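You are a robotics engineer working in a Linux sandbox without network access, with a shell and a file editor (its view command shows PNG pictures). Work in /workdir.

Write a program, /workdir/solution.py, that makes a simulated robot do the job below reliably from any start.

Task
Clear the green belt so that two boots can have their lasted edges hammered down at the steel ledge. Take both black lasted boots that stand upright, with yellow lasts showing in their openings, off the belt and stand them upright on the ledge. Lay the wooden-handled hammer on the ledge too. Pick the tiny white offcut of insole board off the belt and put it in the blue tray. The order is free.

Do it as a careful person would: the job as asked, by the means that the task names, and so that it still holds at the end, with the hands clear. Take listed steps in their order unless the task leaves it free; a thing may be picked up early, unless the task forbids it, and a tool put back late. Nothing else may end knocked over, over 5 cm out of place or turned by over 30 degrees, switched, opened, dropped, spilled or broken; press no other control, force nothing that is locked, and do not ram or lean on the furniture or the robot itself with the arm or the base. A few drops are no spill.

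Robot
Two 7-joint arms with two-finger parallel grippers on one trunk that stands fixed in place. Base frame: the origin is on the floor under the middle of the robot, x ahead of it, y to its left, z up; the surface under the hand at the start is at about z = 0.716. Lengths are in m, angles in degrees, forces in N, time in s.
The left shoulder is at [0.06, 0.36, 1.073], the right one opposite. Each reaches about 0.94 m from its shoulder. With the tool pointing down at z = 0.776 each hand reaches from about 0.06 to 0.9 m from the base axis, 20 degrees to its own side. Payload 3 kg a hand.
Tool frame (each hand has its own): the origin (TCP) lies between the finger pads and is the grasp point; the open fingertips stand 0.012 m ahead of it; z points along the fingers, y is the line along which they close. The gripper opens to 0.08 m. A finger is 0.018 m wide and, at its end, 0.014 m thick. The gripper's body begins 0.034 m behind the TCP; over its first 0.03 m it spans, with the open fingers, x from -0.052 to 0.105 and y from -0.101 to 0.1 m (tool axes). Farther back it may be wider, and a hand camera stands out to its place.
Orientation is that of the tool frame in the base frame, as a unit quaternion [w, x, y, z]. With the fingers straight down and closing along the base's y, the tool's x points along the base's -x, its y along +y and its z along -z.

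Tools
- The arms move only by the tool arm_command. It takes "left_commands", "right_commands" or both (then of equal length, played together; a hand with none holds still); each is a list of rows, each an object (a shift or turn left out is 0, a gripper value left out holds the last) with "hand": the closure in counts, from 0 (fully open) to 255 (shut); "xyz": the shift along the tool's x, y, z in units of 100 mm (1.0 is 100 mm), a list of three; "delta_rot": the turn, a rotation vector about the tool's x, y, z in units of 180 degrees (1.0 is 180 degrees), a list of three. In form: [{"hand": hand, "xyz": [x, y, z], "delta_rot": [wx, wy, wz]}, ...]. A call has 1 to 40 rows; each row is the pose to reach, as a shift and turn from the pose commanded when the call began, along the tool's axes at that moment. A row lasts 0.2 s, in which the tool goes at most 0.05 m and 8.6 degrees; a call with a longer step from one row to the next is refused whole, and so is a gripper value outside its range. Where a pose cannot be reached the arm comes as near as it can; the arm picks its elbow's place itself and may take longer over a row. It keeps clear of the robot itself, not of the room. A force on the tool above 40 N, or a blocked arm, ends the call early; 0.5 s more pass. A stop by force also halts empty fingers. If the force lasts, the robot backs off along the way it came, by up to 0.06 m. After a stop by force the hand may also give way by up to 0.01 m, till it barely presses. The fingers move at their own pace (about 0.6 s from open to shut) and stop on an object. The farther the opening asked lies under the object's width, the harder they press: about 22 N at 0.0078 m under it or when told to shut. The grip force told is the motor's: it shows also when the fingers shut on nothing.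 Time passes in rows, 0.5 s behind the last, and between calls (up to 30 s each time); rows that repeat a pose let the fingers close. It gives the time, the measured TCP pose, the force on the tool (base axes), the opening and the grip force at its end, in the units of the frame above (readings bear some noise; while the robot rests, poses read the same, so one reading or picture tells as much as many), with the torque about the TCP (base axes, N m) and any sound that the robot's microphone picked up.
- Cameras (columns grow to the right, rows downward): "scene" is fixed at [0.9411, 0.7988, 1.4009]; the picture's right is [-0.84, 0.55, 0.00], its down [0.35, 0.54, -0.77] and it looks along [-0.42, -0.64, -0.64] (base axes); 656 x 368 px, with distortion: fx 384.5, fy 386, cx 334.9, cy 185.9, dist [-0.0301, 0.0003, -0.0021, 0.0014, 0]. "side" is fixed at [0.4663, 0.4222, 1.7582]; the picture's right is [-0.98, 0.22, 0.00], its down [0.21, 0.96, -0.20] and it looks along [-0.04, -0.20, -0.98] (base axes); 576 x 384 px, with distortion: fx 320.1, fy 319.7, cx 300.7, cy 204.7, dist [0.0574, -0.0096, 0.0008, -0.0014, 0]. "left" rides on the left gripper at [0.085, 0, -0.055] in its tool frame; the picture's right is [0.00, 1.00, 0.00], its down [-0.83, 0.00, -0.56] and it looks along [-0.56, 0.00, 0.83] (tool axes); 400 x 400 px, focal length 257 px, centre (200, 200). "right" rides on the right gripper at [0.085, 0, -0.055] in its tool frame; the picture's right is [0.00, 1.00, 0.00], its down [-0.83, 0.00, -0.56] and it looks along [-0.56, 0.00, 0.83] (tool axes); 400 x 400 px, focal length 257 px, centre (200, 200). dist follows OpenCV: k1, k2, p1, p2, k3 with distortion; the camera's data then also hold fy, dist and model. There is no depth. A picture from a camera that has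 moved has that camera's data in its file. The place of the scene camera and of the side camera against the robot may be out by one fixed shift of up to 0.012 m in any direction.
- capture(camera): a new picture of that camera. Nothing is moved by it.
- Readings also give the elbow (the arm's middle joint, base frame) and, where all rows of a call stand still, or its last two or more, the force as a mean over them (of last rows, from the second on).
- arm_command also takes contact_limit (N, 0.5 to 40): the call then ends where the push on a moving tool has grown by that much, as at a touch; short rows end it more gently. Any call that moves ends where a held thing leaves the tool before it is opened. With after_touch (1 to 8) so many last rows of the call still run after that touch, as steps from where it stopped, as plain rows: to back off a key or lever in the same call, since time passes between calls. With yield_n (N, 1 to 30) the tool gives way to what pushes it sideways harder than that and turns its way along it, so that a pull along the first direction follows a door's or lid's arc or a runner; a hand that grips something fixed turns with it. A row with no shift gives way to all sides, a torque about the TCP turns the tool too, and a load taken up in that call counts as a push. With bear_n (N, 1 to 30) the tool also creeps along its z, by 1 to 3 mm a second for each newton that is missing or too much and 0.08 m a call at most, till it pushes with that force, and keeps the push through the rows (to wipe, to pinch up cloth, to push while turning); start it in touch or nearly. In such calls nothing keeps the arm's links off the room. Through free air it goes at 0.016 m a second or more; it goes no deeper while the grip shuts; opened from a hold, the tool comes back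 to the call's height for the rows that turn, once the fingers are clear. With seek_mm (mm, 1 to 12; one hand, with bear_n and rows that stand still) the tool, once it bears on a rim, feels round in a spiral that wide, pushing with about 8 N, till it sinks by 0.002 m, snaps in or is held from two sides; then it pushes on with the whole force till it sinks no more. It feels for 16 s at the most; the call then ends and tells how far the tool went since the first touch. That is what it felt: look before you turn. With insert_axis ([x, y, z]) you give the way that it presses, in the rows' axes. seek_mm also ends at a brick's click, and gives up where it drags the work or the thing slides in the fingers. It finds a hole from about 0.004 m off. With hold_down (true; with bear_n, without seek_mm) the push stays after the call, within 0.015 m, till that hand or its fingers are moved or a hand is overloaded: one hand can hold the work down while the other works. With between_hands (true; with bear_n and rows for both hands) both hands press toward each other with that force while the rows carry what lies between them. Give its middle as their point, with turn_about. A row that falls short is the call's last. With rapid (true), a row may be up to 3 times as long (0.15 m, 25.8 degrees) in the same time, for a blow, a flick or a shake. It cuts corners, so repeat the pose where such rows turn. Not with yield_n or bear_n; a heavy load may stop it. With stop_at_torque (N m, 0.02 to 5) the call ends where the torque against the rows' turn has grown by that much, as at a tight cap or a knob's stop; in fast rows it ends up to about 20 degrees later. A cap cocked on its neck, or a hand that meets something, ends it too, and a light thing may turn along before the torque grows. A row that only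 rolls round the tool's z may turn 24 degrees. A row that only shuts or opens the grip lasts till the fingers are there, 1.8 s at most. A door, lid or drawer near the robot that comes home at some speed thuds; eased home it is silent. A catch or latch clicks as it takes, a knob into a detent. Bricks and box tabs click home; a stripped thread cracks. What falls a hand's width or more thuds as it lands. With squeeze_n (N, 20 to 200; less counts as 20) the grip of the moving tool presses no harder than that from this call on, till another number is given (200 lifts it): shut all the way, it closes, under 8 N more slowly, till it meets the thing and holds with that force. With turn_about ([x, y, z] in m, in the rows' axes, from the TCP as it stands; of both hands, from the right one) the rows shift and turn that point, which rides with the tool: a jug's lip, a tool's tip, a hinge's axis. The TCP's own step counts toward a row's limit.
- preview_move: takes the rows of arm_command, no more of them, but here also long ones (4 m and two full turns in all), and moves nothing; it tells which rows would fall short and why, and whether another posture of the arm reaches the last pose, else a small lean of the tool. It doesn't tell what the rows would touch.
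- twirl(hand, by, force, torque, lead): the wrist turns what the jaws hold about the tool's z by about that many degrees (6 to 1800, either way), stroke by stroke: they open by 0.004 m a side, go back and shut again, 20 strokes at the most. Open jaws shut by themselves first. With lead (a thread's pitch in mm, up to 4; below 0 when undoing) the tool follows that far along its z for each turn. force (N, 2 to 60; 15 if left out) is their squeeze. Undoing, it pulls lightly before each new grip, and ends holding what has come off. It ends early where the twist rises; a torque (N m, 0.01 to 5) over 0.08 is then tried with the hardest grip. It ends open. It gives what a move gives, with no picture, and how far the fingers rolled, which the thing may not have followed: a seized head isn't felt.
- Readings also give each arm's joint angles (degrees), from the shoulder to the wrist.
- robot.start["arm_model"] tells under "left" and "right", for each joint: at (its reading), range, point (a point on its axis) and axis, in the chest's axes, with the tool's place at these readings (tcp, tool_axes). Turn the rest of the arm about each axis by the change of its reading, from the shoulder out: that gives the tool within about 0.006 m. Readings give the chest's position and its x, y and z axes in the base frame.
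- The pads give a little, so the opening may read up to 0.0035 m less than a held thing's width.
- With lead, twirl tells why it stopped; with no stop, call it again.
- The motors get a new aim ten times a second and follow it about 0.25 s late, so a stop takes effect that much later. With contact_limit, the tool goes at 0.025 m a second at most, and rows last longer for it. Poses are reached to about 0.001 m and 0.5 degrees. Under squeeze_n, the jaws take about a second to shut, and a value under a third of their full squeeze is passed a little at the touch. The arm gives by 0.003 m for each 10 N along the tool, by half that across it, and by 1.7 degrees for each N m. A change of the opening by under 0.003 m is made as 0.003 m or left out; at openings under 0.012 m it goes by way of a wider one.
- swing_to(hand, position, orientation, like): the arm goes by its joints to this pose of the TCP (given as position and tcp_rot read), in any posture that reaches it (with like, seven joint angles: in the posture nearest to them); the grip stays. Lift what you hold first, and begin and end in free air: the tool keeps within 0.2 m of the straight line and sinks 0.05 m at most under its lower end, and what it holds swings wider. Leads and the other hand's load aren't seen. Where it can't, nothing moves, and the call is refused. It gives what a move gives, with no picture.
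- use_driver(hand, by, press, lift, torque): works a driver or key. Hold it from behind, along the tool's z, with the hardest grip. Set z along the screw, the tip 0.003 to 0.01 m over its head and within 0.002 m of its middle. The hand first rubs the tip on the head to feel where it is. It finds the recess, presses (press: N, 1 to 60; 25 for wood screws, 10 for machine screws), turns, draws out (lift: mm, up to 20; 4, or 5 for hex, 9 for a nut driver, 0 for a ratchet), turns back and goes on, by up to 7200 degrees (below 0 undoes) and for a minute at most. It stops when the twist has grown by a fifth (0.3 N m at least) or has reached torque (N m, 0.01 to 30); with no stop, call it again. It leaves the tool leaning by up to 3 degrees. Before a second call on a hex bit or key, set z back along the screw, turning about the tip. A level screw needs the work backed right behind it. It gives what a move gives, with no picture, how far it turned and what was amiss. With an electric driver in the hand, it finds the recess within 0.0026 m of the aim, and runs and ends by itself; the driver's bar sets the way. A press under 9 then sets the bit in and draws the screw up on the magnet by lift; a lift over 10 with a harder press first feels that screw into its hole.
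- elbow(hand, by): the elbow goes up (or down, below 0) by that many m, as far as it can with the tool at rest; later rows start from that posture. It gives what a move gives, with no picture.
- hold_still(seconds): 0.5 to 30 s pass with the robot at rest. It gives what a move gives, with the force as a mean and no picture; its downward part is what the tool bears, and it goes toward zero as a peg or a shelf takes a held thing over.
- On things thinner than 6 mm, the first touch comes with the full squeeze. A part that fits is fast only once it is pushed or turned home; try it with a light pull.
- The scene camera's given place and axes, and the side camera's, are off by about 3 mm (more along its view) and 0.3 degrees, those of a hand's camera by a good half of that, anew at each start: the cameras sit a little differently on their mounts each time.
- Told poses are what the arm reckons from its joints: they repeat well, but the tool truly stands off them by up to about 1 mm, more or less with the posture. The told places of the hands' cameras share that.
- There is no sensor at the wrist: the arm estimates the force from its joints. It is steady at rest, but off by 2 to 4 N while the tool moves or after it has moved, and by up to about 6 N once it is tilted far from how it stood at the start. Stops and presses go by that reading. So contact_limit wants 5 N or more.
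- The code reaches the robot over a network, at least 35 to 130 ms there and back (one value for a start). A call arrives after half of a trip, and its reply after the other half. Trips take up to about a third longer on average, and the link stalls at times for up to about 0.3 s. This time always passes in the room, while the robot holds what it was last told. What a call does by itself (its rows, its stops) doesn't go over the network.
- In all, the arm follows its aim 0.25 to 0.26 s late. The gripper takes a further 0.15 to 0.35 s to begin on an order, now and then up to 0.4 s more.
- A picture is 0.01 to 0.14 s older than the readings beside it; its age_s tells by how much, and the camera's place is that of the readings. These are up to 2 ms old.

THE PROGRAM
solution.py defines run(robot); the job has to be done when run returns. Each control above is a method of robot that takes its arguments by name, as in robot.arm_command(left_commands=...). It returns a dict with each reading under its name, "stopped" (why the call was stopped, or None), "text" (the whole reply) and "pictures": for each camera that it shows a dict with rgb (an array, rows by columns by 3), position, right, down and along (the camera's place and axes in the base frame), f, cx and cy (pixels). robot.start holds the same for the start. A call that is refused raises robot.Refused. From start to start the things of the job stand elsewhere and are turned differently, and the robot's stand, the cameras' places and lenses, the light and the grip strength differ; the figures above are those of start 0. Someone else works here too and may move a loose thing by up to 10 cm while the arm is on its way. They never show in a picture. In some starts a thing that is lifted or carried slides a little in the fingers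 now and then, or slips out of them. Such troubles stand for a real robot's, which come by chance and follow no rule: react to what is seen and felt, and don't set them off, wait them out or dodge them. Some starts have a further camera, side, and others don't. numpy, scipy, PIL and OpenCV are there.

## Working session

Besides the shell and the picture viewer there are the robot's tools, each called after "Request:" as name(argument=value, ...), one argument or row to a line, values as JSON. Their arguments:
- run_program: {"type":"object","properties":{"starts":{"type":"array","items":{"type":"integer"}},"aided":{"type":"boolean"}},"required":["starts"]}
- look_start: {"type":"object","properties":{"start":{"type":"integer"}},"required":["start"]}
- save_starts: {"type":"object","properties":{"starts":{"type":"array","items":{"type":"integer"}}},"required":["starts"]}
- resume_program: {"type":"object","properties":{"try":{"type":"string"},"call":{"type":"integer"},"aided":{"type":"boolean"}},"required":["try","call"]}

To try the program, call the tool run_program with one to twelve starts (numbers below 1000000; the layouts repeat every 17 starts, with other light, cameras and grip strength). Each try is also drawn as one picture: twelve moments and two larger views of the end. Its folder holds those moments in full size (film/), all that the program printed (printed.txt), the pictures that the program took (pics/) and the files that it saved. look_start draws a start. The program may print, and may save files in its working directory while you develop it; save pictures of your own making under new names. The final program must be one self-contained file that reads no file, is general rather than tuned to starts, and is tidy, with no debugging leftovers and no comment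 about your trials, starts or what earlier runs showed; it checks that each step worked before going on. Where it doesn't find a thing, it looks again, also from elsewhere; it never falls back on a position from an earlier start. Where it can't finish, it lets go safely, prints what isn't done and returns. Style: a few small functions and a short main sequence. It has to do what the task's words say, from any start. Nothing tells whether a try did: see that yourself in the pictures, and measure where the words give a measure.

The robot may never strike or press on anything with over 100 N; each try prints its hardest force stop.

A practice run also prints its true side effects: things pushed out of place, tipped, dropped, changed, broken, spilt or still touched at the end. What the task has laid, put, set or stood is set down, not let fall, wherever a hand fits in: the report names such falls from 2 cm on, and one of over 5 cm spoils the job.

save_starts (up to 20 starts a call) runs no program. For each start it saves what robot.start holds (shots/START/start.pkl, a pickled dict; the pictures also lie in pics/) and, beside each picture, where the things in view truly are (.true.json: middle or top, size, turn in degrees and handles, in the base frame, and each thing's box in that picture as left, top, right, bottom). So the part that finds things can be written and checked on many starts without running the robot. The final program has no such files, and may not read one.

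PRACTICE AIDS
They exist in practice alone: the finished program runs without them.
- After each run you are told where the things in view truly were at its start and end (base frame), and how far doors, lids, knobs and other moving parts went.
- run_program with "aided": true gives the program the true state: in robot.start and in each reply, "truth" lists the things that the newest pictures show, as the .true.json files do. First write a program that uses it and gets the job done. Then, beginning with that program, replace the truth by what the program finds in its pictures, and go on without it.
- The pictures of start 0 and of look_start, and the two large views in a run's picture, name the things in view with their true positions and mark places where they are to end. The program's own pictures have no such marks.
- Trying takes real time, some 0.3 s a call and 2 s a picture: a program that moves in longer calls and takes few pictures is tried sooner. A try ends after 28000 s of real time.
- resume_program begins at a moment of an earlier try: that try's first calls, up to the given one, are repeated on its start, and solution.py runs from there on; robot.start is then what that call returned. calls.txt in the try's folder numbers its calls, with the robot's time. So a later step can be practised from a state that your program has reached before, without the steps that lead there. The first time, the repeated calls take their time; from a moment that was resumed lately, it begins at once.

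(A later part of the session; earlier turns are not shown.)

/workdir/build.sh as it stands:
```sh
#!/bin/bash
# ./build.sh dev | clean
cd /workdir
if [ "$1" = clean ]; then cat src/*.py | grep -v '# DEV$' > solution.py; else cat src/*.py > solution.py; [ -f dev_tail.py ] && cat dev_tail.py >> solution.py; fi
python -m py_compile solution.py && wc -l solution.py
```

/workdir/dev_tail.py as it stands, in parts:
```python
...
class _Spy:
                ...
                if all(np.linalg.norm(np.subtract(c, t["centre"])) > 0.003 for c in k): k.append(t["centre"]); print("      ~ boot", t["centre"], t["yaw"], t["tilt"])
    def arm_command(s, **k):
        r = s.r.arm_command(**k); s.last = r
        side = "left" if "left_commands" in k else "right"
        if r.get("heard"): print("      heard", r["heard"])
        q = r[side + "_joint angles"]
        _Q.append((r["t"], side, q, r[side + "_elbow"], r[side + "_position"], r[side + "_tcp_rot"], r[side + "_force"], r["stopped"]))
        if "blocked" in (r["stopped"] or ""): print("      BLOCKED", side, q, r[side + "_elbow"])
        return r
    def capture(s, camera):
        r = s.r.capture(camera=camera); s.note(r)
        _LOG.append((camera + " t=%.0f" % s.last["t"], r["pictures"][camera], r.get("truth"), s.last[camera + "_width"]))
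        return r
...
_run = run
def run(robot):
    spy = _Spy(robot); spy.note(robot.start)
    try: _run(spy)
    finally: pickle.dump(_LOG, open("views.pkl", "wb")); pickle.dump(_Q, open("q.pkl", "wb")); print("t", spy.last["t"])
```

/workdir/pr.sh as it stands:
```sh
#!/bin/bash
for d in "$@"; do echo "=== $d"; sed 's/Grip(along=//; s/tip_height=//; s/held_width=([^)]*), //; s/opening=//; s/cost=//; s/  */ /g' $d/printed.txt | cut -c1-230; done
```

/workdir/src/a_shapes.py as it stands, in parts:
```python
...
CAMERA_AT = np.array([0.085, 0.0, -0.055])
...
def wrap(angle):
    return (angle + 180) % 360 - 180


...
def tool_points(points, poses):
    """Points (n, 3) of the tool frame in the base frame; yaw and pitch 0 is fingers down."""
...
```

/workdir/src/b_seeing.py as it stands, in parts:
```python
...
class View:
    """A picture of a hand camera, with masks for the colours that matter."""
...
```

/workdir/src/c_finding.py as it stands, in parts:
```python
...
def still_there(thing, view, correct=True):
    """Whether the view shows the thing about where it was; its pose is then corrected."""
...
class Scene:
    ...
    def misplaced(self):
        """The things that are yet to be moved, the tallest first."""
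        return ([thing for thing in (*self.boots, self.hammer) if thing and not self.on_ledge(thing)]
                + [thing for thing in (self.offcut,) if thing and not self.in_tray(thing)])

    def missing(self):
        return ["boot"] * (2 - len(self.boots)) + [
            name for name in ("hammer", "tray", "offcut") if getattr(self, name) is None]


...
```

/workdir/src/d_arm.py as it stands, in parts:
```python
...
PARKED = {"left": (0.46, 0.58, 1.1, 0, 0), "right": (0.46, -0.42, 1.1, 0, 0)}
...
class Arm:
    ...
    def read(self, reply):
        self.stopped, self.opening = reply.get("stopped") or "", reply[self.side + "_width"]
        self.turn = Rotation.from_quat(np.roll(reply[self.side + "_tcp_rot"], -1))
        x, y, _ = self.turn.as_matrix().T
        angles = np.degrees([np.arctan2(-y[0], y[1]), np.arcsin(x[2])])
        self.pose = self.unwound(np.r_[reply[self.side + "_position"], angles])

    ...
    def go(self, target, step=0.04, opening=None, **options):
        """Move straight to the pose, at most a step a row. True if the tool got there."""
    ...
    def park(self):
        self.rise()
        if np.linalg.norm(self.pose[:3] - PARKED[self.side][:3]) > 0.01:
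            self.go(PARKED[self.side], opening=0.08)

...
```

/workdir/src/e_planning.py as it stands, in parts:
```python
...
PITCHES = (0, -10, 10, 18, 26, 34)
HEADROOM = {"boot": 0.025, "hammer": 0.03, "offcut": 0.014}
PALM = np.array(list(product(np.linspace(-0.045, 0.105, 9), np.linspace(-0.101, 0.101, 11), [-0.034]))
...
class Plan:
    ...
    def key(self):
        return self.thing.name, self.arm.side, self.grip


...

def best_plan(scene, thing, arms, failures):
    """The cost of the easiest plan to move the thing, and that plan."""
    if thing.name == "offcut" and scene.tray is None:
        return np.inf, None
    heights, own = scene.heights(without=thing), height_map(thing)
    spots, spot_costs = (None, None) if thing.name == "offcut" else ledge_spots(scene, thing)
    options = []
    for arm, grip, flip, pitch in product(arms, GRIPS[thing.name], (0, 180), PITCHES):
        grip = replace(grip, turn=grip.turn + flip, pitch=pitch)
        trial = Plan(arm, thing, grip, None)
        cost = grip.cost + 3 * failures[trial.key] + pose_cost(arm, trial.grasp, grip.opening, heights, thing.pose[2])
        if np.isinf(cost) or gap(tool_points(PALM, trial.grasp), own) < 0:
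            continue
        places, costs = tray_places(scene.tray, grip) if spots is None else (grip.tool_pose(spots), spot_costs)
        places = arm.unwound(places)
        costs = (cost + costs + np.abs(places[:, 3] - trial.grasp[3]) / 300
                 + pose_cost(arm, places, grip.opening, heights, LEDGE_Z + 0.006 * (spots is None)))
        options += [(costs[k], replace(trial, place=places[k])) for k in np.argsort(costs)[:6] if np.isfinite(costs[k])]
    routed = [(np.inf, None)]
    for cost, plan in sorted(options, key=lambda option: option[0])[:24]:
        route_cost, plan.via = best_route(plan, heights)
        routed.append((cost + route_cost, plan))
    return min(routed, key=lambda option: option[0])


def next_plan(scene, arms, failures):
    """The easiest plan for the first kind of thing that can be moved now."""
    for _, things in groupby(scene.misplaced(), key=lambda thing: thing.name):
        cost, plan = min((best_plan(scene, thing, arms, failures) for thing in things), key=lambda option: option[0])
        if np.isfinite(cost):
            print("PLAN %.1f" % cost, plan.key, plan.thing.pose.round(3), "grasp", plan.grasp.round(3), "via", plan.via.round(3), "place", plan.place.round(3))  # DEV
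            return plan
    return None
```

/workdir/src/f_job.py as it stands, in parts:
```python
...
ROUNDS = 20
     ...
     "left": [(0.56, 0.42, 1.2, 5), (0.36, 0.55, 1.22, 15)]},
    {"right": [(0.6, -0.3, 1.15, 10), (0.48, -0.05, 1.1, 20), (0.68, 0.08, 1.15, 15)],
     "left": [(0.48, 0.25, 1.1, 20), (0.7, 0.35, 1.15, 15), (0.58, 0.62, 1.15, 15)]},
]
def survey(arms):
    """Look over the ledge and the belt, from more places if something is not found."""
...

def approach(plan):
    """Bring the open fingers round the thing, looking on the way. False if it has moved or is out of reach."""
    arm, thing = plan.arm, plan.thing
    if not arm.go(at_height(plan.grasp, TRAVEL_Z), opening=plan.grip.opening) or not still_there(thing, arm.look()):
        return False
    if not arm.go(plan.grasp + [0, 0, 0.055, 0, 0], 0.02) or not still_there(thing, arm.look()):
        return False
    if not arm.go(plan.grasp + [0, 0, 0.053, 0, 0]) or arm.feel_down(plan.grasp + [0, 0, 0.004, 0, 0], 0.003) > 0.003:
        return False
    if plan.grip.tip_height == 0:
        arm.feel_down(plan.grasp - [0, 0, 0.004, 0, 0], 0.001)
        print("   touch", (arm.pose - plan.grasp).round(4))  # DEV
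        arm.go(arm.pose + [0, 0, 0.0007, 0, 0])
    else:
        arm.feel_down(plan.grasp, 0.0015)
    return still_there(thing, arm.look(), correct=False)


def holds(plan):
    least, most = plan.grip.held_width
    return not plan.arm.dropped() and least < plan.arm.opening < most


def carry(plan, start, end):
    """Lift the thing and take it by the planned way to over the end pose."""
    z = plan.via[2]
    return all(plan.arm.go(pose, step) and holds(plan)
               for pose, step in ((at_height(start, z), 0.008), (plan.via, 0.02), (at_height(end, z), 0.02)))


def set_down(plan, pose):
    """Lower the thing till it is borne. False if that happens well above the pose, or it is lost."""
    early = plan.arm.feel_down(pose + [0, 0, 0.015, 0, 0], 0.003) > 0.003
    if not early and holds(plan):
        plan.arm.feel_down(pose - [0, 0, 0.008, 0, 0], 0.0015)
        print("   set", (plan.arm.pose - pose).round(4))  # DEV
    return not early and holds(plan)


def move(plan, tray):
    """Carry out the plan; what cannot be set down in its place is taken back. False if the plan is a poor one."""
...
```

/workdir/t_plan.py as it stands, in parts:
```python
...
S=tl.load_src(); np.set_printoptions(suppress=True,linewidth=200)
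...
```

Request:
run_program(
  starts=[0],
  aided=true,
)

```text
start 0: the program ran to its end; ended at 255 s after 140 calls; force stops 0; side effects: none; picture: runs/010_start0/film.png
truly, at the start (base frame, m): insole offcut middle [0.769, 0.194, 0.717], turned -152.0 degrees; scrap tray middle [0.415, 0.109, 0.737], turned 90.0 degrees; shoe hammer middle [0.717, -0.022, 0.729], turned 105.0 degrees; steel ledge top [0.407, 0.15, 0.72], turned 0.0 degrees; lasted boot middle [0.613, 0.288, 0.779], turned 162.0 degrees; lasted boot middle [0.578, 0.507, 0.779], turned 101.0 degrees; line lamp switch middle [0.117, 0.536, 1.2], turned to 12.0 degrees (shut -12.0, open 12.0); lasting pincers middle [0.354, -0.086, 0.728], turned -97.0 degrees; green pincer handle middle [0.33, -0.076, 0.728], turned to 12.9 degrees (shut 0.0, open 32.0)
truly, at the end (base frame, m): insole offcut middle [0.419, 0.111, 0.725], turned -160.0 degrees; scrap tray middle [0.415, 0.109, 0.737], turned 90.0 degrees; shoe hammer middle [0.463, -0.137, 0.733], turned 100.0 degrees; steel ledge top [0.407, 0.15, 0.72], turned 0.0 degrees; lasted boot middle [0.439, 0.482, 0.783], turned -99.0 degrees; lasted boot middle [0.414, 0.672, 0.783], turned 60.0 degrees; outer ball margin of the first open boot middle [0.347, -0.403, 0.799], turned to 72.0 degrees (shut 0.0, open 125.0); outer heel margin of the first open boot middle [0.346, -0.33, 0.79], turned to 72.0 degrees (shut 0.0, open 125.0); half-lasted boot middle [0.43, -0.381, 0.755], turned -89.0 degrees; line lamp switch middle [0.117, 0.536, 1.2], turned to 12.0 degrees (shut -12.0, open 12.0); inner heel margin of the first open boot middle [0.341, -0.335, 0.73], turned to 72.0 degrees (shut 0.0, open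 125.0)
truly, parts that move: line lamp switch turns from -12 (shut) to 12 (open) degrees: 12 at the start, 12 to 12 on the way, 12 at the end; green pincer handle turns from 0 (shut) to 32 (open) degrees: 12.9 at the start, 12.9 to 12.9 on the way, 12.9 at the end; outer heel margin of the first open boot turns from 0 (shut) to 125 (open) degrees: 72 at the start, 72 to 72 on the way, 72 at the end; outer ball margin of the first open boot turns from 0 (shut) to 125 (open) degrees: 72 at the start, 72 to 72 on the way, 72 at the end; inner heel margin of the first open boot turns from 0 (shut) to 125 (open) degrees: 72 at the start, 72 to 72 on the way, 72 at the end
120.       0.   ]
   grip 0.0423 True
   set [-0.      0.0003  0.0011  0.0014 -0.0992]
   placed True blocked False 0.0423
      ~ boot [0.414, 0.672, 0.783] 60.0 0
SCENE 0.516 boot [  0.61    0.289   0.716 161.55 ] boot [ 0.412  0.672  0.72  59.07 ] hammer [  0.727  -0.02    0.716 105.03 ] tray [ 0.417  0.11   0.72  89.97 ] offcut [   0.77     0.194    0.716 -152.275]
PLAN 4.1 ('boot', 'left', Grip(along=-0.022, tip_height=0.08, turn=180, opening=0.08, held_width=(0.024, 0.056), cost=0, pitch=0)) [  0.61    0.289   0.716 161.55 ] grasp [  0.631   0.282   0.808 -18.45    0.   ] via [ 0.537  0.392  0.837 30.775  0.   ] place [ 0.444  0.502  0.812 80.     0.   ]
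   grip 0.0399 True
   set [ 0.0005 -0.0002  0.0005  0.0223 -0.1332]
   placed True blocked False 0.0399
      ~ boot [0.439, 0.482, 0.783] -99.0 0
SCENE 0.516 boot [  0.436   0.482   0.72  260.42 ] boot [ 0.411  0.671  0.72  59.43 ] hammer [  0.727  -0.02    0.716 105.184] tray [ 0.418  0.11   0.72  90.   ] offcut [   0.769    0.194    0.716 -151.961]
PLAN 15.6 ('hammer', 'left', Grip(along=0.052, tip_height=0.0035, turn=180, opening=0.05, held_width=(0.014, 0.028), cost=0, pitch=0)) [  0.727  -0.02    0.716 105.184] grasp [  0.713   0.031   0.731 -74.816   0.   ] via [  0.713   0.031   0.766 -74.816   0.   ] place [  0.463  -0.085   0.735 -80.      0.   ]
   grip 0.0213 True
   set [-0.0002 -0.0006  0.0008 -0.1834 -0.0738]
   placed True blocked False 0.0213
      ~ shoe hammer [0.463, -0.137, 0.733] 100.0 3
SCENE 0.516 boot [  0.436   0.484   0.72  260.67 ] boot [ 0.411  0.67   0.72  59.55 ] hammer [  0.47   -0.136   0.72  101.807] tray [ 0.417  0.11   0.72  90.24 ] offcut [   0.769    0.193    0.716 -151.831]
PLAN 2.9 ('offcut', 'left', Grip(along=0, tip_height=0, turn=0, opening=0.032, held_width=(0.005, 0.016), cost=0.0, pitch=0)) [   0.769    0.193    0.716 -151.831] grasp [   0.769    0.193    0.728 -151.831    0.   ] via [   0.769    0.193    0.781 -151.831    0.   ] place [   0.417    0.11     0.737 -160.       0.   ]
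   touch [-0.0004 -0.0004  0.0002 -0.2816  0.    ]
   grip 0.0091 True
      ~ insole offcut [0.419, 0.11, 0.77] -160.0 1
   set [ 0.0002  0.0003 -0.0005 -0.3028  0.1129]
   placed True blocked False 0.0091
      ~ insole offcut [0.419, 0.111, 0.725] -160.0 0
SCENE 0.516 boot [  0.436   0.483   0.72  260.43 ] boot [ 0.412  0.669  0.72  58.65 ] hammer [  0.47   -0.134   0.72  101.346] tray [ 0.416  0.106  0.72  90.12 ] offcut [   0.421    0.11     0.716 -160.348]
Done.
t 255.3
```

```bash
cd /workdir; python - <<'E'
import pickle
Q=pickle.load(open('runs/010_start0/q.pkl','rb'))
last=None
for t,s,q,e,p,r,f,st in Q:
    if s!='left': continue
    if p[2]>0.95 or st and 'block' in st: print('%5.0f'%t,[round(x) for x in q],[round(x,2) for x in e],[round(x,2) for x in p],'BLOCK' if st and 'block' in st else '')
E
```

```text
    1 [-20, -17, -8, 133, -3, 64, -27] [0.04, 0.37, 1.4] [0.46, 0.58, 1.1] 
   14 [-9, 7, 4, 98, -1, 79, -5] [0.18, 0.37, 1.38] [0.64, 0.42, 1.14] 
   16 [-18, -17, -6, 124, -7, 87, -22] [0.04, 0.36, 1.4] [0.43, 0.55, 1.14] 
   21 [-18, -17, -10, 132, -3, 65, -26] [0.04, 0.37, 1.4] [0.46, 0.58, 1.1] 
   26 [-7, 6, -7, 129, 1, 45, -94] [0.17, 0.38, 1.38] [0.58, 0.48, 0.96] 
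   52 [-34, -9, -6, 147, -2, 42, -159] [0.08, 0.39, 1.4] [0.4, 0.64, 0.96] 
   56 [-43, -17, 13, 133, 4, 64, -32] [0.06, 0.34, 1.4] [0.46, 0.58, 1.1] 
   71 [-30, 8, 26, 99, -4, 79, -3] [0.18, 0.39, 1.38] [0.64, 0.42, 1.14] 
   73 [-42, -18, 16, 124, -2, 86, -27] [0.06, 0.33, 1.4] [0.43, 0.55, 1.14] 
   77 [-42, -17, 12, 132, 4, 65, -32] [0.06, 0.34, 1.4] [0.46, 0.58, 1.1] 
   81 [-24, 14, 32, 120, -10, 48, -4] [0.21, 0.38, 1.36] [0.63, 0.28, 0.96] 
  108 [-26, -14, 6, 152, 2, 42, 58] [0.07, 0.35, 1.4] [0.44, 0.5, 0.96] 
  111 [-19, -17, -9, 133, -3, 64, -26] [0.04, 0.37, 1.4] [0.46, 0.58, 1.1] 
  125 [-8, 7, 3, 98, -1, 79, -5] [0.18, 0.37, 1.38] [0.64, 0.42, 1.14] 
  127 [-17, -17, -7, 124, -8, 87, -22] [0.04, 0.37, 1.4] [0.43, 0.55, 1.14] 
  130 [-17, -17, -11, 132, -4, 65, -26] [0.04, 0.37, 1.4] [0.46, 0.58, 1.1] 
  135 [16, 40, 14, 77, -10, 64, -43] [0.31, 0.27, 1.26] [0.71, 0.03, 0.96] 
  162 [26, 17, 23, 115, -9, 50, -26] [0.2, 0.26, 1.35] [0.46, -0.08, 0.96] 
  166 [-15, -17, -13, 132, -4, 65, -26] [0.04, 0.37, 1.4] [0.46, 0.58, 1.1] 
  180 [-4, 7, -1, 99, -1, 79, -6] [0.18, 0.37, 1.38] [0.64, 0.42, 1.14] 
  182 [-13, -17, -10, 124, -8, 87, -21] [0.04, 0.37, 1.4] [0.43, 0.55, 1.14] 
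  186 [-14, -17, -14, 132, -5, 65, -25] [0.04, 0.37, 1.4] [0.46, 0.58, 1.1] 
  194 [7, 38, 8, 79, -6, 63, -136] [0.32, 0.32, 1.27] [0.77, 0.2, 0.96] 
  228 [17, -10, 19, 148, 5, 42, -129] [0.07, 0.33, 1.4] [0.42, 0.11, 0.96] 
  234 [-30, -17, 1, 133, 1, 64, -29] [0.05, 0.35, 1.4] [0.46, 0.58, 1.1] 
  248 [-19, 7, 14, 99, -2, 79, -4] [0.18, 0.38, 1.38] [0.64, 0.42, 1.14] 
  252 [-31, -17, 7, 124, -5, 87, -25] [0.05, 0.34, 1.4] [0.43, 0.55, 1.14] 
  255 [-32, -17, 2, 133, 1, 64, -30] [0.05, 0.35, 1.4] [0.46, 0.58, 1.1] 
```

```bash
cd /workdir; sed -n 84,112p runs/009_start0/calls.txt | paste - - - - ; sed -n 130,168p runs/009_start0/calls.txt | paste - - - -
cat > solution.py <<'E'
def run(robot):
    s=robot.start
    print(s['left_joint angles'],s['left_elbow'],s['left_position'],s.get('stopped'))
E
```

```text
84 146.5 s arm_command	85 148.1 s arm_command	86 153.0 s arm_command	87 154.4 s arm_command
88 156.1 s arm_command	89 159.2 s arm_command	90 160.4 s arm_command	91 161.4 s arm_command
92 163.1 s arm_command	93 164.7 s arm_command	94 168.3 s arm_command	95 171.0 s arm_command
96 171.1 s capture	97 173.7 s arm_command	98 173.8 s capture	99 176.9 s arm_command
100 177.0 s capture	101 180.6 s arm_command	102 183.2 s arm_command	103 183.3 s capture
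104 186.2 s arm_command	105 186.3 s capture	106 189.6 s arm_command	107 194.3 s arm_command
108 196.8 s arm_command	109 198.8 s arm_command	110 199.0 s capture	111 202.0 s arm_command
112 202.1 s capture			
130 237.1 s capture	131 238.5 s arm_command	132 240.6 s arm_command	133 241.4 s arm_command
134 245.9 s arm_command	135 246.0 s capture	136 248.7 s arm_command	137 251.8 s arm_command
138 252.9 s arm_command	139 254.3 s arm_command	140 255.9 s arm_command	141 257.6 s arm_command
142 259.8 s arm_command	143 262.4 s arm_command	144 262.5 s capture	145 264.9 s arm_command
146 265.0 s capture	147 267.1 s arm_command	148 267.2 s capture	149 270.8 s arm_command
150 272.9 s arm_command	151 273.0 s capture	152 274.8 s arm_command	153 274.9 s capture
154 277.8 s arm_command	155 280.0 s arm_command	156 280.1 s capture	157 282.3 s arm_command
158 282.4 s capture	159 284.5 s arm_command	160 284.6 s capture	161 288.3 s arm_command
162 289.8 s arm_command	163 289.9 s capture	164 292.0 s arm_command	165 292.1 s capture
166 294.4 s arm_command	167 294.5 s capture	168 303.4 s arm_command	
```

Request:
resume_program(
  try="009_start0",
  call=94,
)

```text
start 0: the program ran to its end; ended at 168 s after 0 calls; force stops 0; side effects: none; picture: runs/011_start0/film.png
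truly, at the start (base frame, m): insole offcut middle [0.769, 0.194, 0.717], turned -152.0 degrees; scrap tray middle [0.415, 0.109, 0.737], turned 90.0 degrees; shoe hammer middle [0.717, -0.022, 0.729], turned 105.0 degrees; steel ledge top [0.407, 0.15, 0.72], turned 0.0 degrees; lasted boot middle [0.613, 0.288, 0.779], turned 162.0 degrees; lasted boot middle [0.578, 0.507, 0.779], turned 101.0 degrees; line lamp switch middle [0.117, 0.536, 1.2], turned to 12.0 degrees (shut -12.0, open 12.0); lasting pincers middle [0.354, -0.086, 0.728], turned -97.0 degrees; green pincer handle middle [0.33, -0.076, 0.728], turned to 12.9 degrees (shut 0.0, open 32.0)
truly, at the end (base frame, m): insole offcut middle [0.769, 0.194, 0.717], turned -152.0 degrees; scrap tray middle [0.415, 0.109, 0.737], turned 90.0 degrees; shoe hammer middle [0.448, 0.314, 0.733], turned -110.0 degrees; steel ledge top [0.407, 0.15, 0.72], turned 0.0 degrees; lasted boot middle [0.409, 0.458, 0.783], turned -129.0 degrees; lasted boot middle [0.414, 0.669, 0.783], turned 58.0 degrees; outer ball margin of the first open boot middle [0.347, -0.403, 0.799], turned to 72.0 degrees (shut 0.0, open 125.0); outer heel margin of the first open boot middle [0.346, -0.33, 0.79], turned to 72.0 degrees (shut 0.0, open 125.0); half-lasted boot middle [0.43, -0.381, 0.755], turned -89.0 degrees; line lamp switch middle [0.117, 0.536, 1.2], turned to 12.0 degrees (shut -12.0, open 12.0); inner heel margin of the first open boot middle [0.341, -0.335, 0.73], turned to 72.0 degrees (shut 0.0, open 125.0)
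truly, parts that move: line lamp switch turns from -12 (shut) to 12 (open) degrees: 12 at the start, 12 to 12 on the way, 12 at the end; green pincer handle turns from 0 (shut) to 32 (open) degrees: 12.9 at the start, 12.9 to 12.9 on the way, 12.9 at the end; outer heel margin of the first open boot turns from 0 (shut) to 125 (open) degrees: 72 at the start, 72 to 72 on the way, 72 at the end; outer ball margin of the first open boot turns from 0 (shut) to 125 (open) degrees: 72 at the start, 72 to 72 on the way, 72 at the end; inner heel margin of the first open boot turns from 0 (shut) to 125 (open) degrees: 72 at the start, 72 to 72 on the way, 72 at the end
[28.6, -30.2, -47.6, 137.0, -24.1, 66.6, 3.6] [-0.0079, 0.4671, 1.374] [0.4563, 0.5393, 1.0821] stopped in row 11 (left hand): the arm was blocked (forearm on something outside); the commanded pose is now the measured one
```

Request:
resume_program(
  try="009_start0",
  call=142,
)

```text
start 0: the program ran to its end; ended at 260 s after 0 calls; force stops 0; side effects: none; picture: runs/012_start0/film.png
truly, at the start (base frame, m): insole offcut middle [0.769, 0.194, 0.717], turned -152.0 degrees; scrap tray middle [0.415, 0.109, 0.737], turned 90.0 degrees; shoe hammer middle [0.717, -0.022, 0.729], turned 105.0 degrees; steel ledge top [0.407, 0.15, 0.72], turned 0.0 degrees; lasted boot middle [0.613, 0.288, 0.779], turned 162.0 degrees; lasted boot middle [0.578, 0.507, 0.779], turned 101.0 degrees; line lamp switch middle [0.117, 0.536, 1.2], turned to 12.0 degrees (shut -12.0, open 12.0); lasting pincers middle [0.354, -0.086, 0.728], turned -97.0 degrees; green pincer handle middle [0.33, -0.076, 0.728], turned to 12.9 degrees (shut 0.0, open 32.0)
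truly, at the end (base frame, m): insole offcut middle [0.416, 0.107, 0.725], turned -160.0 degrees; scrap tray middle [0.415, 0.108, 0.737], turned 90.0 degrees; shoe hammer middle [0.448, 0.314, 0.733], turned -110.0 degrees; steel ledge top [0.407, 0.15, 0.72], turned 0.0 degrees; lasted boot middle [0.409, 0.458, 0.783], turned -129.0 degrees; lasted boot middle [0.414, 0.669, 0.783], turned 58.0 degrees; outer ball margin of the first open boot middle [0.347, -0.403, 0.799], turned to 72.0 degrees (shut 0.0, open 125.0); outer heel margin of the first open boot middle [0.346, -0.33, 0.79], turned to 72.0 degrees (shut 0.0, open 125.0); half-lasted boot middle [0.43, -0.381, 0.755], turned -89.0 degrees; green pincer handle middle [0.33, -0.076, 0.728], turned to 12.9 degrees (shut 0.0, open 32.0); lasting pincers middle [0.354, -0.086, 0.728], turned -97.0 degrees; inner heel margin of the first open boot middle [0.341, -0.335, 0.73], turned to 72.0 degrees (shut 0.0, open 125.0)
truly, parts that move: line lamp switch turns from -12 (shut) to 12 (open) degrees: 12 at the start, 12 to 12 on the way, 12 at the end; green pincer handle turns from 0 (shut) to 32 (open) degrees: 12.9 at the start, 12.9 to 12.9 on the way, 12.9 at the end; outer ball margin of the first open boot turns from 0 (shut) to 125 (open) degrees: 72 at the start, 72 to 72 on the way, 72 at the end; outer heel margin of the first open boot turns from 0 (shut) to 125 (open) degrees: 72 at the start, 72 to 72 on the way, 72 at the end; inner heel margin of the first open boot turns from 0 (shut) to 125 (open) degrees: 72 at the start, 72 to 72 on the way, 72 at the end
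[69.8, -26.4, -46.4, 151.6, -24.7, 50.0, 59.1] [0.0851, 0.4651, 1.381] [0.4229, 0.1954, 0.9852] stopped in row 4 (left hand): the arm was blocked (forearm on something outside); the commanded pose is now the measured one
```

```bash
cd /workdir; cat src/*.py > solution.py; cat >> solution.py <<'E'
def run(robot):
    class Spy:
        start=robot.start
        def arm_command(s,**k): s.last=robot.arm_command(**k); return s.last
    sp=Spy(); L=Arm(sp,'left'); R=Arm(sp,'right'); R.park()
    def show(tag,r=None):
        r=r or sp.last; print(tag,r['t'],[round(x) for x in r['left_joint angles']],np.round(r['left_elbow'],3),np.round(r['left_position'],4),r['stopped'] or '')
    def line(p,n):
        a=L.pose.copy()
        for k in range(1,n+1): L.go(a+(np.array(p)-a)*k/n,0.02); show('  ')
    L.park(); show('park')
    line([0.712,0.03,0.96,-74,0],1); line([0.712,0.03,0.88,-74,0],1)
    line([0.492,0.271,0.88,70,0],3); line([0.43,0.271,0.88,70,0],1)
    r=robot.elbow(hand='left',by=0.05); L.read(r); show('elbow',r); print(r['text'][:200])
    line([0.43,0.271,0.96,70,0],1); line(PARKED['left'],3)
    r=robot.elbow(hand='left',by=0.05); L.read(r); show('elbow',r)
    r=robot.swing_to(hand='left',position=r['left_position'],orientation=r['left_tcp_rot'],like=[-29,-17,0,133,0,64,-29]); L.read(r); show('swing',r)
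    line([0.6,0.3,0.9,100,0],2); line([0.40,0.5,0.9,110,0],2)
    r=robot.elbow(hand='left',by=0.05); L.read(r); show('elbow',r)
    line([0.6,0.3,0.9,-190,0],3); line([0.38,0.48,0.9,-170,0],2)
    r=robot.elbow(hand='left',by=0.05); L.read(r); show('elbow',r)
E

```

```text
(no output)
```

Request:
run_program(
  starts=[0],
  aided=true,
)

```text
start 0: the program ran to its end; ended at 63 s after 27 calls; force stops 0; side effects: none; picture: runs/013_start0/film.png
truly, at the start (base frame, m): insole offcut middle [0.769, 0.194, 0.717], turned -152.0 degrees; scrap tray middle [0.415, 0.109, 0.737], turned 90.0 degrees; shoe hammer middle [0.717, -0.022, 0.729], turned 105.0 degrees; steel ledge top [0.407, 0.15, 0.72], turned 0.0 degrees; lasted boot middle [0.613, 0.288, 0.779], turned 162.0 degrees; lasted boot middle [0.578, 0.507, 0.779], turned 101.0 degrees; line lamp switch middle [0.117, 0.536, 1.2], turned to 12.0 degrees (shut -12.0, open 12.0); lasting pincers middle [0.354, -0.086, 0.728], turned -97.0 degrees; green pincer handle middle [0.33, -0.076, 0.728], turned to 12.9 degrees (shut 0.0, open 32.0)
truly, at the end (base frame, m): insole offcut middle [0.769, 0.194, 0.717], turned -152.0 degrees; scrap tray middle [0.415, 0.109, 0.737], turned 90.0 degrees; shoe hammer middle [0.717, -0.022, 0.729], turned 105.0 degrees; steel ledge top [0.407, 0.15, 0.72], turned 0.0 degrees; lasted boot middle [0.613, 0.288, 0.779], turned 162.0 degrees; lasted boot middle [0.578, 0.507, 0.779], turned 101.0 degrees; flask cap middle [0.252, 0.522, 0.636], turned 0.0 degrees; outer ball margin of the first open boot middle [0.347, -0.403, 0.799], turned to 72.0 degrees (shut 0.0, open 125.0); outer heel margin of the first open boot middle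 [0.346, -0.33, 0.79], turned to 72.0 degrees (shut 0.0, open 125.0); half-lasted boot middle [0.43, -0.381, 0.755], turned -89.0 degrees; mobile phone middle [0.41, 0.83, 0.724], turned 100.0 degrees; inner heel margin of the first open boot middle [0.341, -0.335, 0.73], turned to 72.0 degrees (shut 0.0, open 125.0); line lamp switch middle [0.117, 0.536, 1.2], turned to 12.0 degrees (shut -12.0, open 12.0)
truly, parts that move: line lamp switch turns from -12 (shut) to 12 (open) degrees: 12 at the start, 12 to 12 on the way, 12 at the end; green pincer handle turns from 0 (shut) to 32 (open) degrees: 12.9 at the start, 12.9 to 12.9 on the way, 12.9 at the end; outer ball margin of the first open boot turns from 0 (shut) to 125 (open) degrees: 72 at the start, 72 to 72 on the way, 72 at the end; outer heel margin of the first open boot turns from 0 (shut) to 125 (open) degrees: 72 at the start, 72 to 72 on the way, 72 at the end; inner heel margin of the first open boot turns from 0 (shut) to 125 (open) degrees: 72 at the start, 72 to 72 on the way, 72 at the end
park 5.2 [-20, -17, -8, 133, -3, 64, -26] [0.041 0.366 1.399] [0.4602 0.5788 1.0998] 
   13.5 [15, 40, 16, 78, -12, 64, -41] [0.308 0.27  1.265] [0.7113 0.0297 0.9606] 
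   15.1 [15, 46, 15, 80, -13, 55, -40] [0.326 0.265 1.237] [0.7121 0.0309 0.8796] 
   17.1 [16, 28, 7, 109, -5, 43, 1] [0.269 0.287 1.313] [0.6387 0.1096 0.8805] 
   19.2 [20, 15, -2, 131, 0, 34, 41] [0.211 0.307 1.358] [0.5652 0.1917 0.8801] 
   21.4 [20, 3, -8, 149, 1, 28, 80] [0.155 0.338 1.385] [0.4925 0.2717 0.8802] 
   22.8 [20, -6, -7, 160, -2, 26, 85] [0.11  0.353 1.396] [0.4304 0.2711 0.8801] 
elbow 23.8 [20, -6, -7, 160, -2, 26, 85] [0.11  0.353 1.396] [0.4304 0.271  0.8801] 
t: 23.8
left_position: [0.4304, 0.271, 0.8801]
left_tcp_rot: [-0.001, -0.575, 0.818, 0.0]
left_force: [-0.8, -0.1, -0.3]
left_ft_torque: [-0.11, -0.18, -0.06]
left_width: 0.0801
left_gripper_force: 0.
   26.0 [19, -19, -6, 157, -3, 42, 86] [0.04  0.376 1.399] [0.4307 0.2704 0.9599] 
   27.8 [15, -26, -18, 154, -9, 51, 52] [0.002 0.401 1.392] [0.4393 0.3733 1.0064] 
   29.7 [15, -27, -30, 145, -16, 59, 19] [-0.006  0.42   1.387] [0.4508 0.4767 1.0541] 
   31.5 [17, -23, -41, 132, -16, 67, -16] [0.014 0.431 1.388] [0.4609 0.58   1.0998] 
elbow 32.6 [8, -20, -33, 132, -12, 66, -19] [0.022 0.411 1.393] [0.4603 0.5797 1.0996] 
swing 34.5 [-29, -17, 1, 132, 0, 64, -29] [0.05  0.353 1.399] [0.4604 0.58   1.0989] 
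   37.2 [-26, -7, 16, 138, 2, 50, 39] [0.107 0.357 1.396] [0.5295 0.4393 0.9994] 
   40.6 [-14, 14, 20, 129, -8, 38, 111] [0.216 0.37  1.36 ] [0.5993 0.3007 0.9012] 
   43.6 [-21, 0, 16, 148, 0, 32, 100] [0.14  0.366 1.389] [0.5    0.3988 0.9001] 
   45.8 [-31, -12, 9, 162, 4, 30, 85] [0.08  0.356 1.399] [0.3999 0.5003 0.8996] 
elbow 46.8 [-31, -12, 9, 162, 4, 30, 85] [0.08  0.357 1.399] [0.3999 0.5002 0.8996] 
   50.4 [-16, -4, 6, 154, 0, 31, 0] [0.118 0.368 1.394] [0.4669 0.4334 0.8998] 
   54.0 [-10, 4, 9, 142, -1, 34, -90] [0.166 0.365 1.382] [0.5338 0.3667 0.8995] 
   57.7 [-14, 14, 20, 129, -8, 37, -178] [0.215 0.369 1.36 ] [0.5987 0.2998 0.9009] 
   59.9 [-20, -2, 16, 151, 1, 31, -185] [0.131 0.361 1.392] [0.4891 0.3895 0.9007] 
   62.2 [-28, -16, 8, 166, 5, 30, -194] [0.056 0.344 1.399] [0.3803 0.4796 0.9003] 
elbow 63.1 [-28, -16, 9, 166, 5, 30, -194] [0.056 0.344 1.399] [0.3804 0.4795 0.9003]
```

```bash
cd /workdir; cat > src/d_arm.py <<'E'
# ---------------------------------------------------------------- the arms

TRAVEL_Z = 0.96
PARKED = {"left": (0.5, 0.58, 1.1, 0, 0), "right": (0.5, -0.42, 1.1, 0, 0)}


def orientation(pose):
    return (Rotation.from_euler("z", pose[3], degrees=True) * Rotation.from_matrix(np.diag([-1.0, 1, -1]))
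            * Rotation.from_euler("y", pose[4], degrees=True))


def at_height(pose, z):
    return np.r_[pose[:2], z, pose[3:]]


def raised(pose, by):
    return pose + np.array([0, 0, by, 0, 0])


class Arm:
    def __init__(self, robot, side):
        self.robot, self.side = robot, side
        self.sign = 1 if side == "left" else -1
        self.shoulder = np.array([0.06, 0.36 * self.sign, 1.073])
        self.other_hand = PARKED["right" if side == "left" else "left"][1]
        self.read(robot.start)

    def read(self, reply):
        self.stopped, self.opening = reply.get("stopped") or "", reply[self.side + "_width"]
        self.turn = Rotation.from_quat(np.roll(reply[self.side + "_tcp_rot"], -1))
        x, y, _ = self.turn.as_matrix().T
        angles = np.degrees([np.arctan2(-y[0], y[1]), np.arcsin(x[2])])
        self.pose = self.unwound(np.r_[reply[self.side + "_position"], angles])

    def bearing(self, poses):
        return np.degrees(np.arctan2(poses[..., 1] - self.shoulder[1], poses[..., 0] - self.shoulder[0]))

    def roll(self, poses):
        """How far the wrist is turned from the middle of its range."""
        return poses[..., 3] - self.bearing(poses) + 45 * self.sign

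    def unwound(self, poses):
        """The same poses, with the yaw counted the way the wrist has to turn."""
        poses = np.array(poses, float)
        poses[..., 3] += wrap(self.roll(poses)) - self.roll(poses)
        return poses

    def strain(self, poses):
        """0 for poses in easy reach, rising to 1 at the limits of the arm, and infinite beyond."""
        flange, ahead = np.moveaxis(tool_points([[0, 0, -0.207], [0, 0, 0.793]], poses) - self.shoulder, -2, 0)
        along = np.sum(flange * (ahead - flange), axis=-1)
        wrist = np.hypot(along, np.sqrt(np.sum(flange ** 2, axis=-1) - along ** 2) - 0.088)
        outward, apart = self.sign * poses[..., 1], self.sign * (poses[..., 1] - self.other_hand)
        worst = np.max([(wrist - 0.67) / 0.042, (0.275 - wrist) / 0.035, (np.abs(self.roll(poses)) - 120) / 28,
                        (outward - 0.66) / 0.07, (0.38 - apart) / 0.15, 0 * wrist], axis=0)
        return np.where(worst < 1, worst ** 2, np.inf)

    def command(self, rows, **options):
        self.read(self.robot.arm_command(**{self.side + "_commands": rows}, **options))

    def is_at(self, pose):
        off = self.pose - pose
        return np.linalg.norm(off[:3]) < 0.005 and np.hypot(wrap(off[3]), off[4]) < 1.5

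    def go(self, target, step=0.04, **options):
        """Move straight to the pose, at most a step a row. True if the tool got there."""
        way = target - self.pose
        count = int(np.ceil(max(np.linalg.norm(way[:3]) / step, np.hypot(*way[3:]) / 6, 1)))
        poses = self.pose + np.outer(np.arange(1, count + 1) / count, way)
        for part in np.array_split(poses, -(-count // 28)):
            back = self.turn.inv()
            self.command([{"xyz": list(10 * back.apply(pose[:3] - self.pose[:3])),
                           "delta_rot": list((back * orientation(pose)).as_rotvec() / np.pi)} for pose in part], **options)
            if self.stopped or not self.is_at(part[-1]):
                "as much as" in self.stopped or print("   .. short", self.side, self.pose.round(3), part[-1].round(3), self.stopped[:90])  # DEV
                return False
        return True

    def swing(self, target):
        """Travel through free air, to a posture with the elbow upright and so clear of the room."""
        target = self.unwound(target)
        bearing = self.bearing(target)
        like = [-self.sign * bearing, 10, 0, 120, 0, 55, self.sign * (target[3] - bearing)]
        try:
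            self.read(self.robot.swing_to(hand=self.side, position=list(target[:3]), like=like,
                                          orientation=list(np.roll(orientation(target).as_quat(), 1))))
        except self.robot.Refused as e:
            print("   .. swing refused", target.round(3), str(e)[:150])  # DEV
            return self.go(target)
        self.is_at(target) or print("   .. swing short", self.pose.round(3), target.round(3), self.stopped[:90])  # DEV
        return self.is_at(target)

    def feel_down(self, pose, step, beyond=0.0):
        """Go down to the pose, or so far beyond it, till something bears. Tells how far above the pose that was."""
        for _ in range(4):
            before = self.pose[2]
            if self.go(raised(pose, -beyond), step, contact_limit=5) or self.dropped():
                break
            if min(before - self.pose[2], self.pose[2] - pose[2]) < 0.0015:
                break
        return self.pose[2] - pose[2]

    def grip(self, opening, **options):
        if abs(opening - self.opening) > 0.003:
            self.command([{"hand": int(round(255 * (1 - opening / 0.08)))}], **options)

    def dropped(self):
        return "left the tool" in self.stopped

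    def rise(self):
        if self.pose[2] < TRAVEL_Z - 0.06:
            self.go(raised(self.pose, 0.05), 0.012)
            self.go(at_height(self.pose, TRAVEL_Z))

    def park(self):
        self.rise()
        if not self.is_at(PARKED[self.side]):
            self.swing(PARKED[self.side])

    def look(self):
        return View(self.robot.capture(camera=self.side)["pictures"][self.side], self.pose, self.opening)

    def look_from(self, x, y, z, pitch):
        """A view with the camera at this place and the fingers out of its way."""
        self.swing(np.r_[[x, y, z] - tool_points([CAMERA_AT], [0, 0, 0, 0, pitch])[0], 0, pitch])
        self.grip(0.08)
        return self.look()


E
python - <<'E'
s=open('src/f_job.py').read()
s=s[:s.index('def approach(')]+'''def approach(plan):
    """Bring the open fingers round the thing, looking on the way. False if it has moved or is out of reach."""
    arm, thing = plan.arm, plan.thing
    arm.grip(plan.grip.opening)
    if not (arm.swing(at_height(plan.grasp, TRAVEL_Z)) and still_there(thing, arm.look())
            and arm.go(raised(plan.grasp, 0.055), 0.02) and still_there(thing, arm.look())
            and arm.go(raised(plan.grasp, 0.053)) and arm.feel_down(raised(plan.grasp, 0.005), 0.003) < 0.003):
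        return False
    if thing.name == "offcut":
        # The fingertips feel for the ground and then just leave it.
        above = arm.feel_down(plan.grasp, 0.001, beyond=0.005)
        print("   touch", (arm.pose - plan.grasp).round(4))  # DEV
        return arm.go(raised(arm.pose, 0.0007)) and above < 0.003
    return arm.feel_down(plan.grasp, 0.0015) < 0.004 and still_there(thing, arm.look(), correct=False)


def holds(plan):
    least, most = plan.grip.held_width
    return not plan.arm.dropped() and least < plan.arm.opening < most


def carry(plan, start, end):
    """Lift the thing and take it by the planned way to over the end pose."""
    z = plan.via[2]
    return all(plan.arm.go(pose, step) and holds(plan)
               for pose, step in ((at_height(start, z), 0.008), (plan.via, 0.016), (at_height(end, z), 0.016)))


def set_down(plan, pose):
    """Lower the thing till it is borne. False if that happens well above the pose, or it is lost."""
    early = plan.arm.feel_down(raised(pose, 0.015), 0.003) > 0.003
    if not early and holds(plan):
        plan.arm.feel_down(pose, 0.0015, beyond=0.008)
        print("   set", (plan.arm.pose - pose).round(4))  # DEV
    return not early and holds(plan)


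def move(plan, tray):
    """Carry out the plan as far as it goes; what cannot be set down in its place is taken back."""
    arm, small = plan.arm, plan.thing.name == "offcut"
    if not approach(plan):
        print("   approach failed")  # DEV
        return
    arm.grip(0, squeeze_n=20 if small else 200)
    start = arm.pose
    print("   grip", arm.opening, holds(plan))  # DEV
    placed = (holds(plan) and carry(plan, start, plan.place)
              and (not small or still_there(tray, arm.look())) and set_down(plan, plan.place))
    print("   placed", placed, "holds", holds(plan), arm.opening)  # DEV
    if not placed and holds(plan) and carry(plan, arm.pose, start):
        set_down(plan, start)
    arm.grip(plan.grip.opening)


def run(robot):
    arms = [Arm(robot, "right"), Arm(robot, "left")]
    tried = Counter()
    scene = survey(arms)
    for _ in range(ROUNDS):
        plan = scene and next_plan(scene, arms, tried)
        if not plan:
            break
        tried[plan.key] += 1
        move(plan, scene.tray)
        scene = survey(arms)
    undone = ["ledge not found"] if scene is None else (
        [f"{name} not found" for name in scene.missing()] + [f"{thing.name} not in place" for thing in scene.misplaced()])
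    print("Not done: " + ", ".join(undone) if undone else "Done.")
'''
s=s.replace('''[(0.6, -0.3, 1.15, 10), (0.48, -0.05, 1.1, 20), (0.68, 0.08, 1.15, 15)]''','''[(0.66, -0.3, 1.15, 10), (0.48, -0.1, 1.1, 20), (0.62, 0.02, 1.1, 0)]''')
s=s.replace('''[(0.48, 0.25, 1.1, 20), (0.7, 0.35, 1.15, 15), (0.58, 0.62, 1.15, 15)]''','''[(0.48, 0.25, 1.1, 20), (0.7, 0.2, 1.12, 10), (0.62, 0.6, 1.15, 10)]''')
open('src/f_job.py','w').write(s)
s=open('src/e_planning.py').read()
s=s.replace("failures","tried").replace('return self.thing.name, self.arm.side, self.grip','return self.thing.name, self.arm.side, self.grip, *np.round(self.thing.pose[:2] / 0.03)')
s=s.replace('HEADROOM = {"boot": 0.025,','HEADROOM = {"boot": 0.038,').replace('plan.key, plan.thing.pose','plan.key[:3], plan.thing.pose')
open('src/e_planning.py','w').write(s)
s=open('dev_tail.py').read()
s=s.replace('''    def arm_command(s, **k):
        r = s.r.arm_command(**k); s.last = r
        side = "left" if "left_commands" in k else "right"
''','''    def arm_command(s, **k): return s.log(s.r.arm_command(**k), "left" if "left_commands" in k else "right")
    def swing_to(s, **k): return s.log(s.r.swing_to(**k), k["hand"])
    def log(s, r, side):
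        s.last = r
''').replace('''print("t", spy.last["t"])''','''print("t", spy.last["t"], "elbow y max", max(q[3][1] for q in _Q), "j4 max", max(q[2][3] for q in _Q))''')
s=s.replace("def run(robot):\n    spy","def run(robot):\n    import contextlib\n    spy").replace("    try: _run(spy)\n","    try:\n        with open('log.txt', 'w') as f, contextlib.redirect_stdout(f): _run(spy)\n")
s=s.replace('''print("t", spy.last''','''print(open("log.txt").read().splitlines()[-1:], "t", spy.last''')
open('dev_tail.py','w').write(s)
E
sed -i 's#\$d/printed.txt#$d/log.txt#' pr.sh
python - <<'E'
import tl,numpy as np
from t_plan import *
for L in S.LOOKOUTS:
  for a in arms:
    for x,y,z,p in L[a.side]:
        q=np.r_[[x,y,z]-S.tool_points([S.CAMERA_AT],[0,0,0,0,p])[0],0,p]; print(a.side,q.round(2),a.strain(q))
E
./build.sh dev
```

```text
right [ 0.43 -0.2   1.14  0.   15.  ] 0.0
right [ 0.43  0.12  1.14  0.   15.  ] 0.0
right [ 0.66 -0.05  1.11  0.    5.  ] 0.0
left [0.64 0.42 1.14 0.   5.  ] 0.0
left [ 0.43  0.55  1.14  0.   15.  ] 0.0
right [ 0.73 -0.3   1.08  0.   10.  ] 0.0
right [ 0.54 -0.1   1.02  0.   20.  ] 0.0
right [0.7  0.02 1.05 0.   0.  ] 0.11815210722843757
left [ 0.54  0.25  1.02  0.   20.  ] 0.0
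left [ 0.77  0.2   1.05  0.   10.  ] 0.8257620170535234
left [ 0.69  0.6   1.08  0.   10.  ] 0.0
797 solution.py
```

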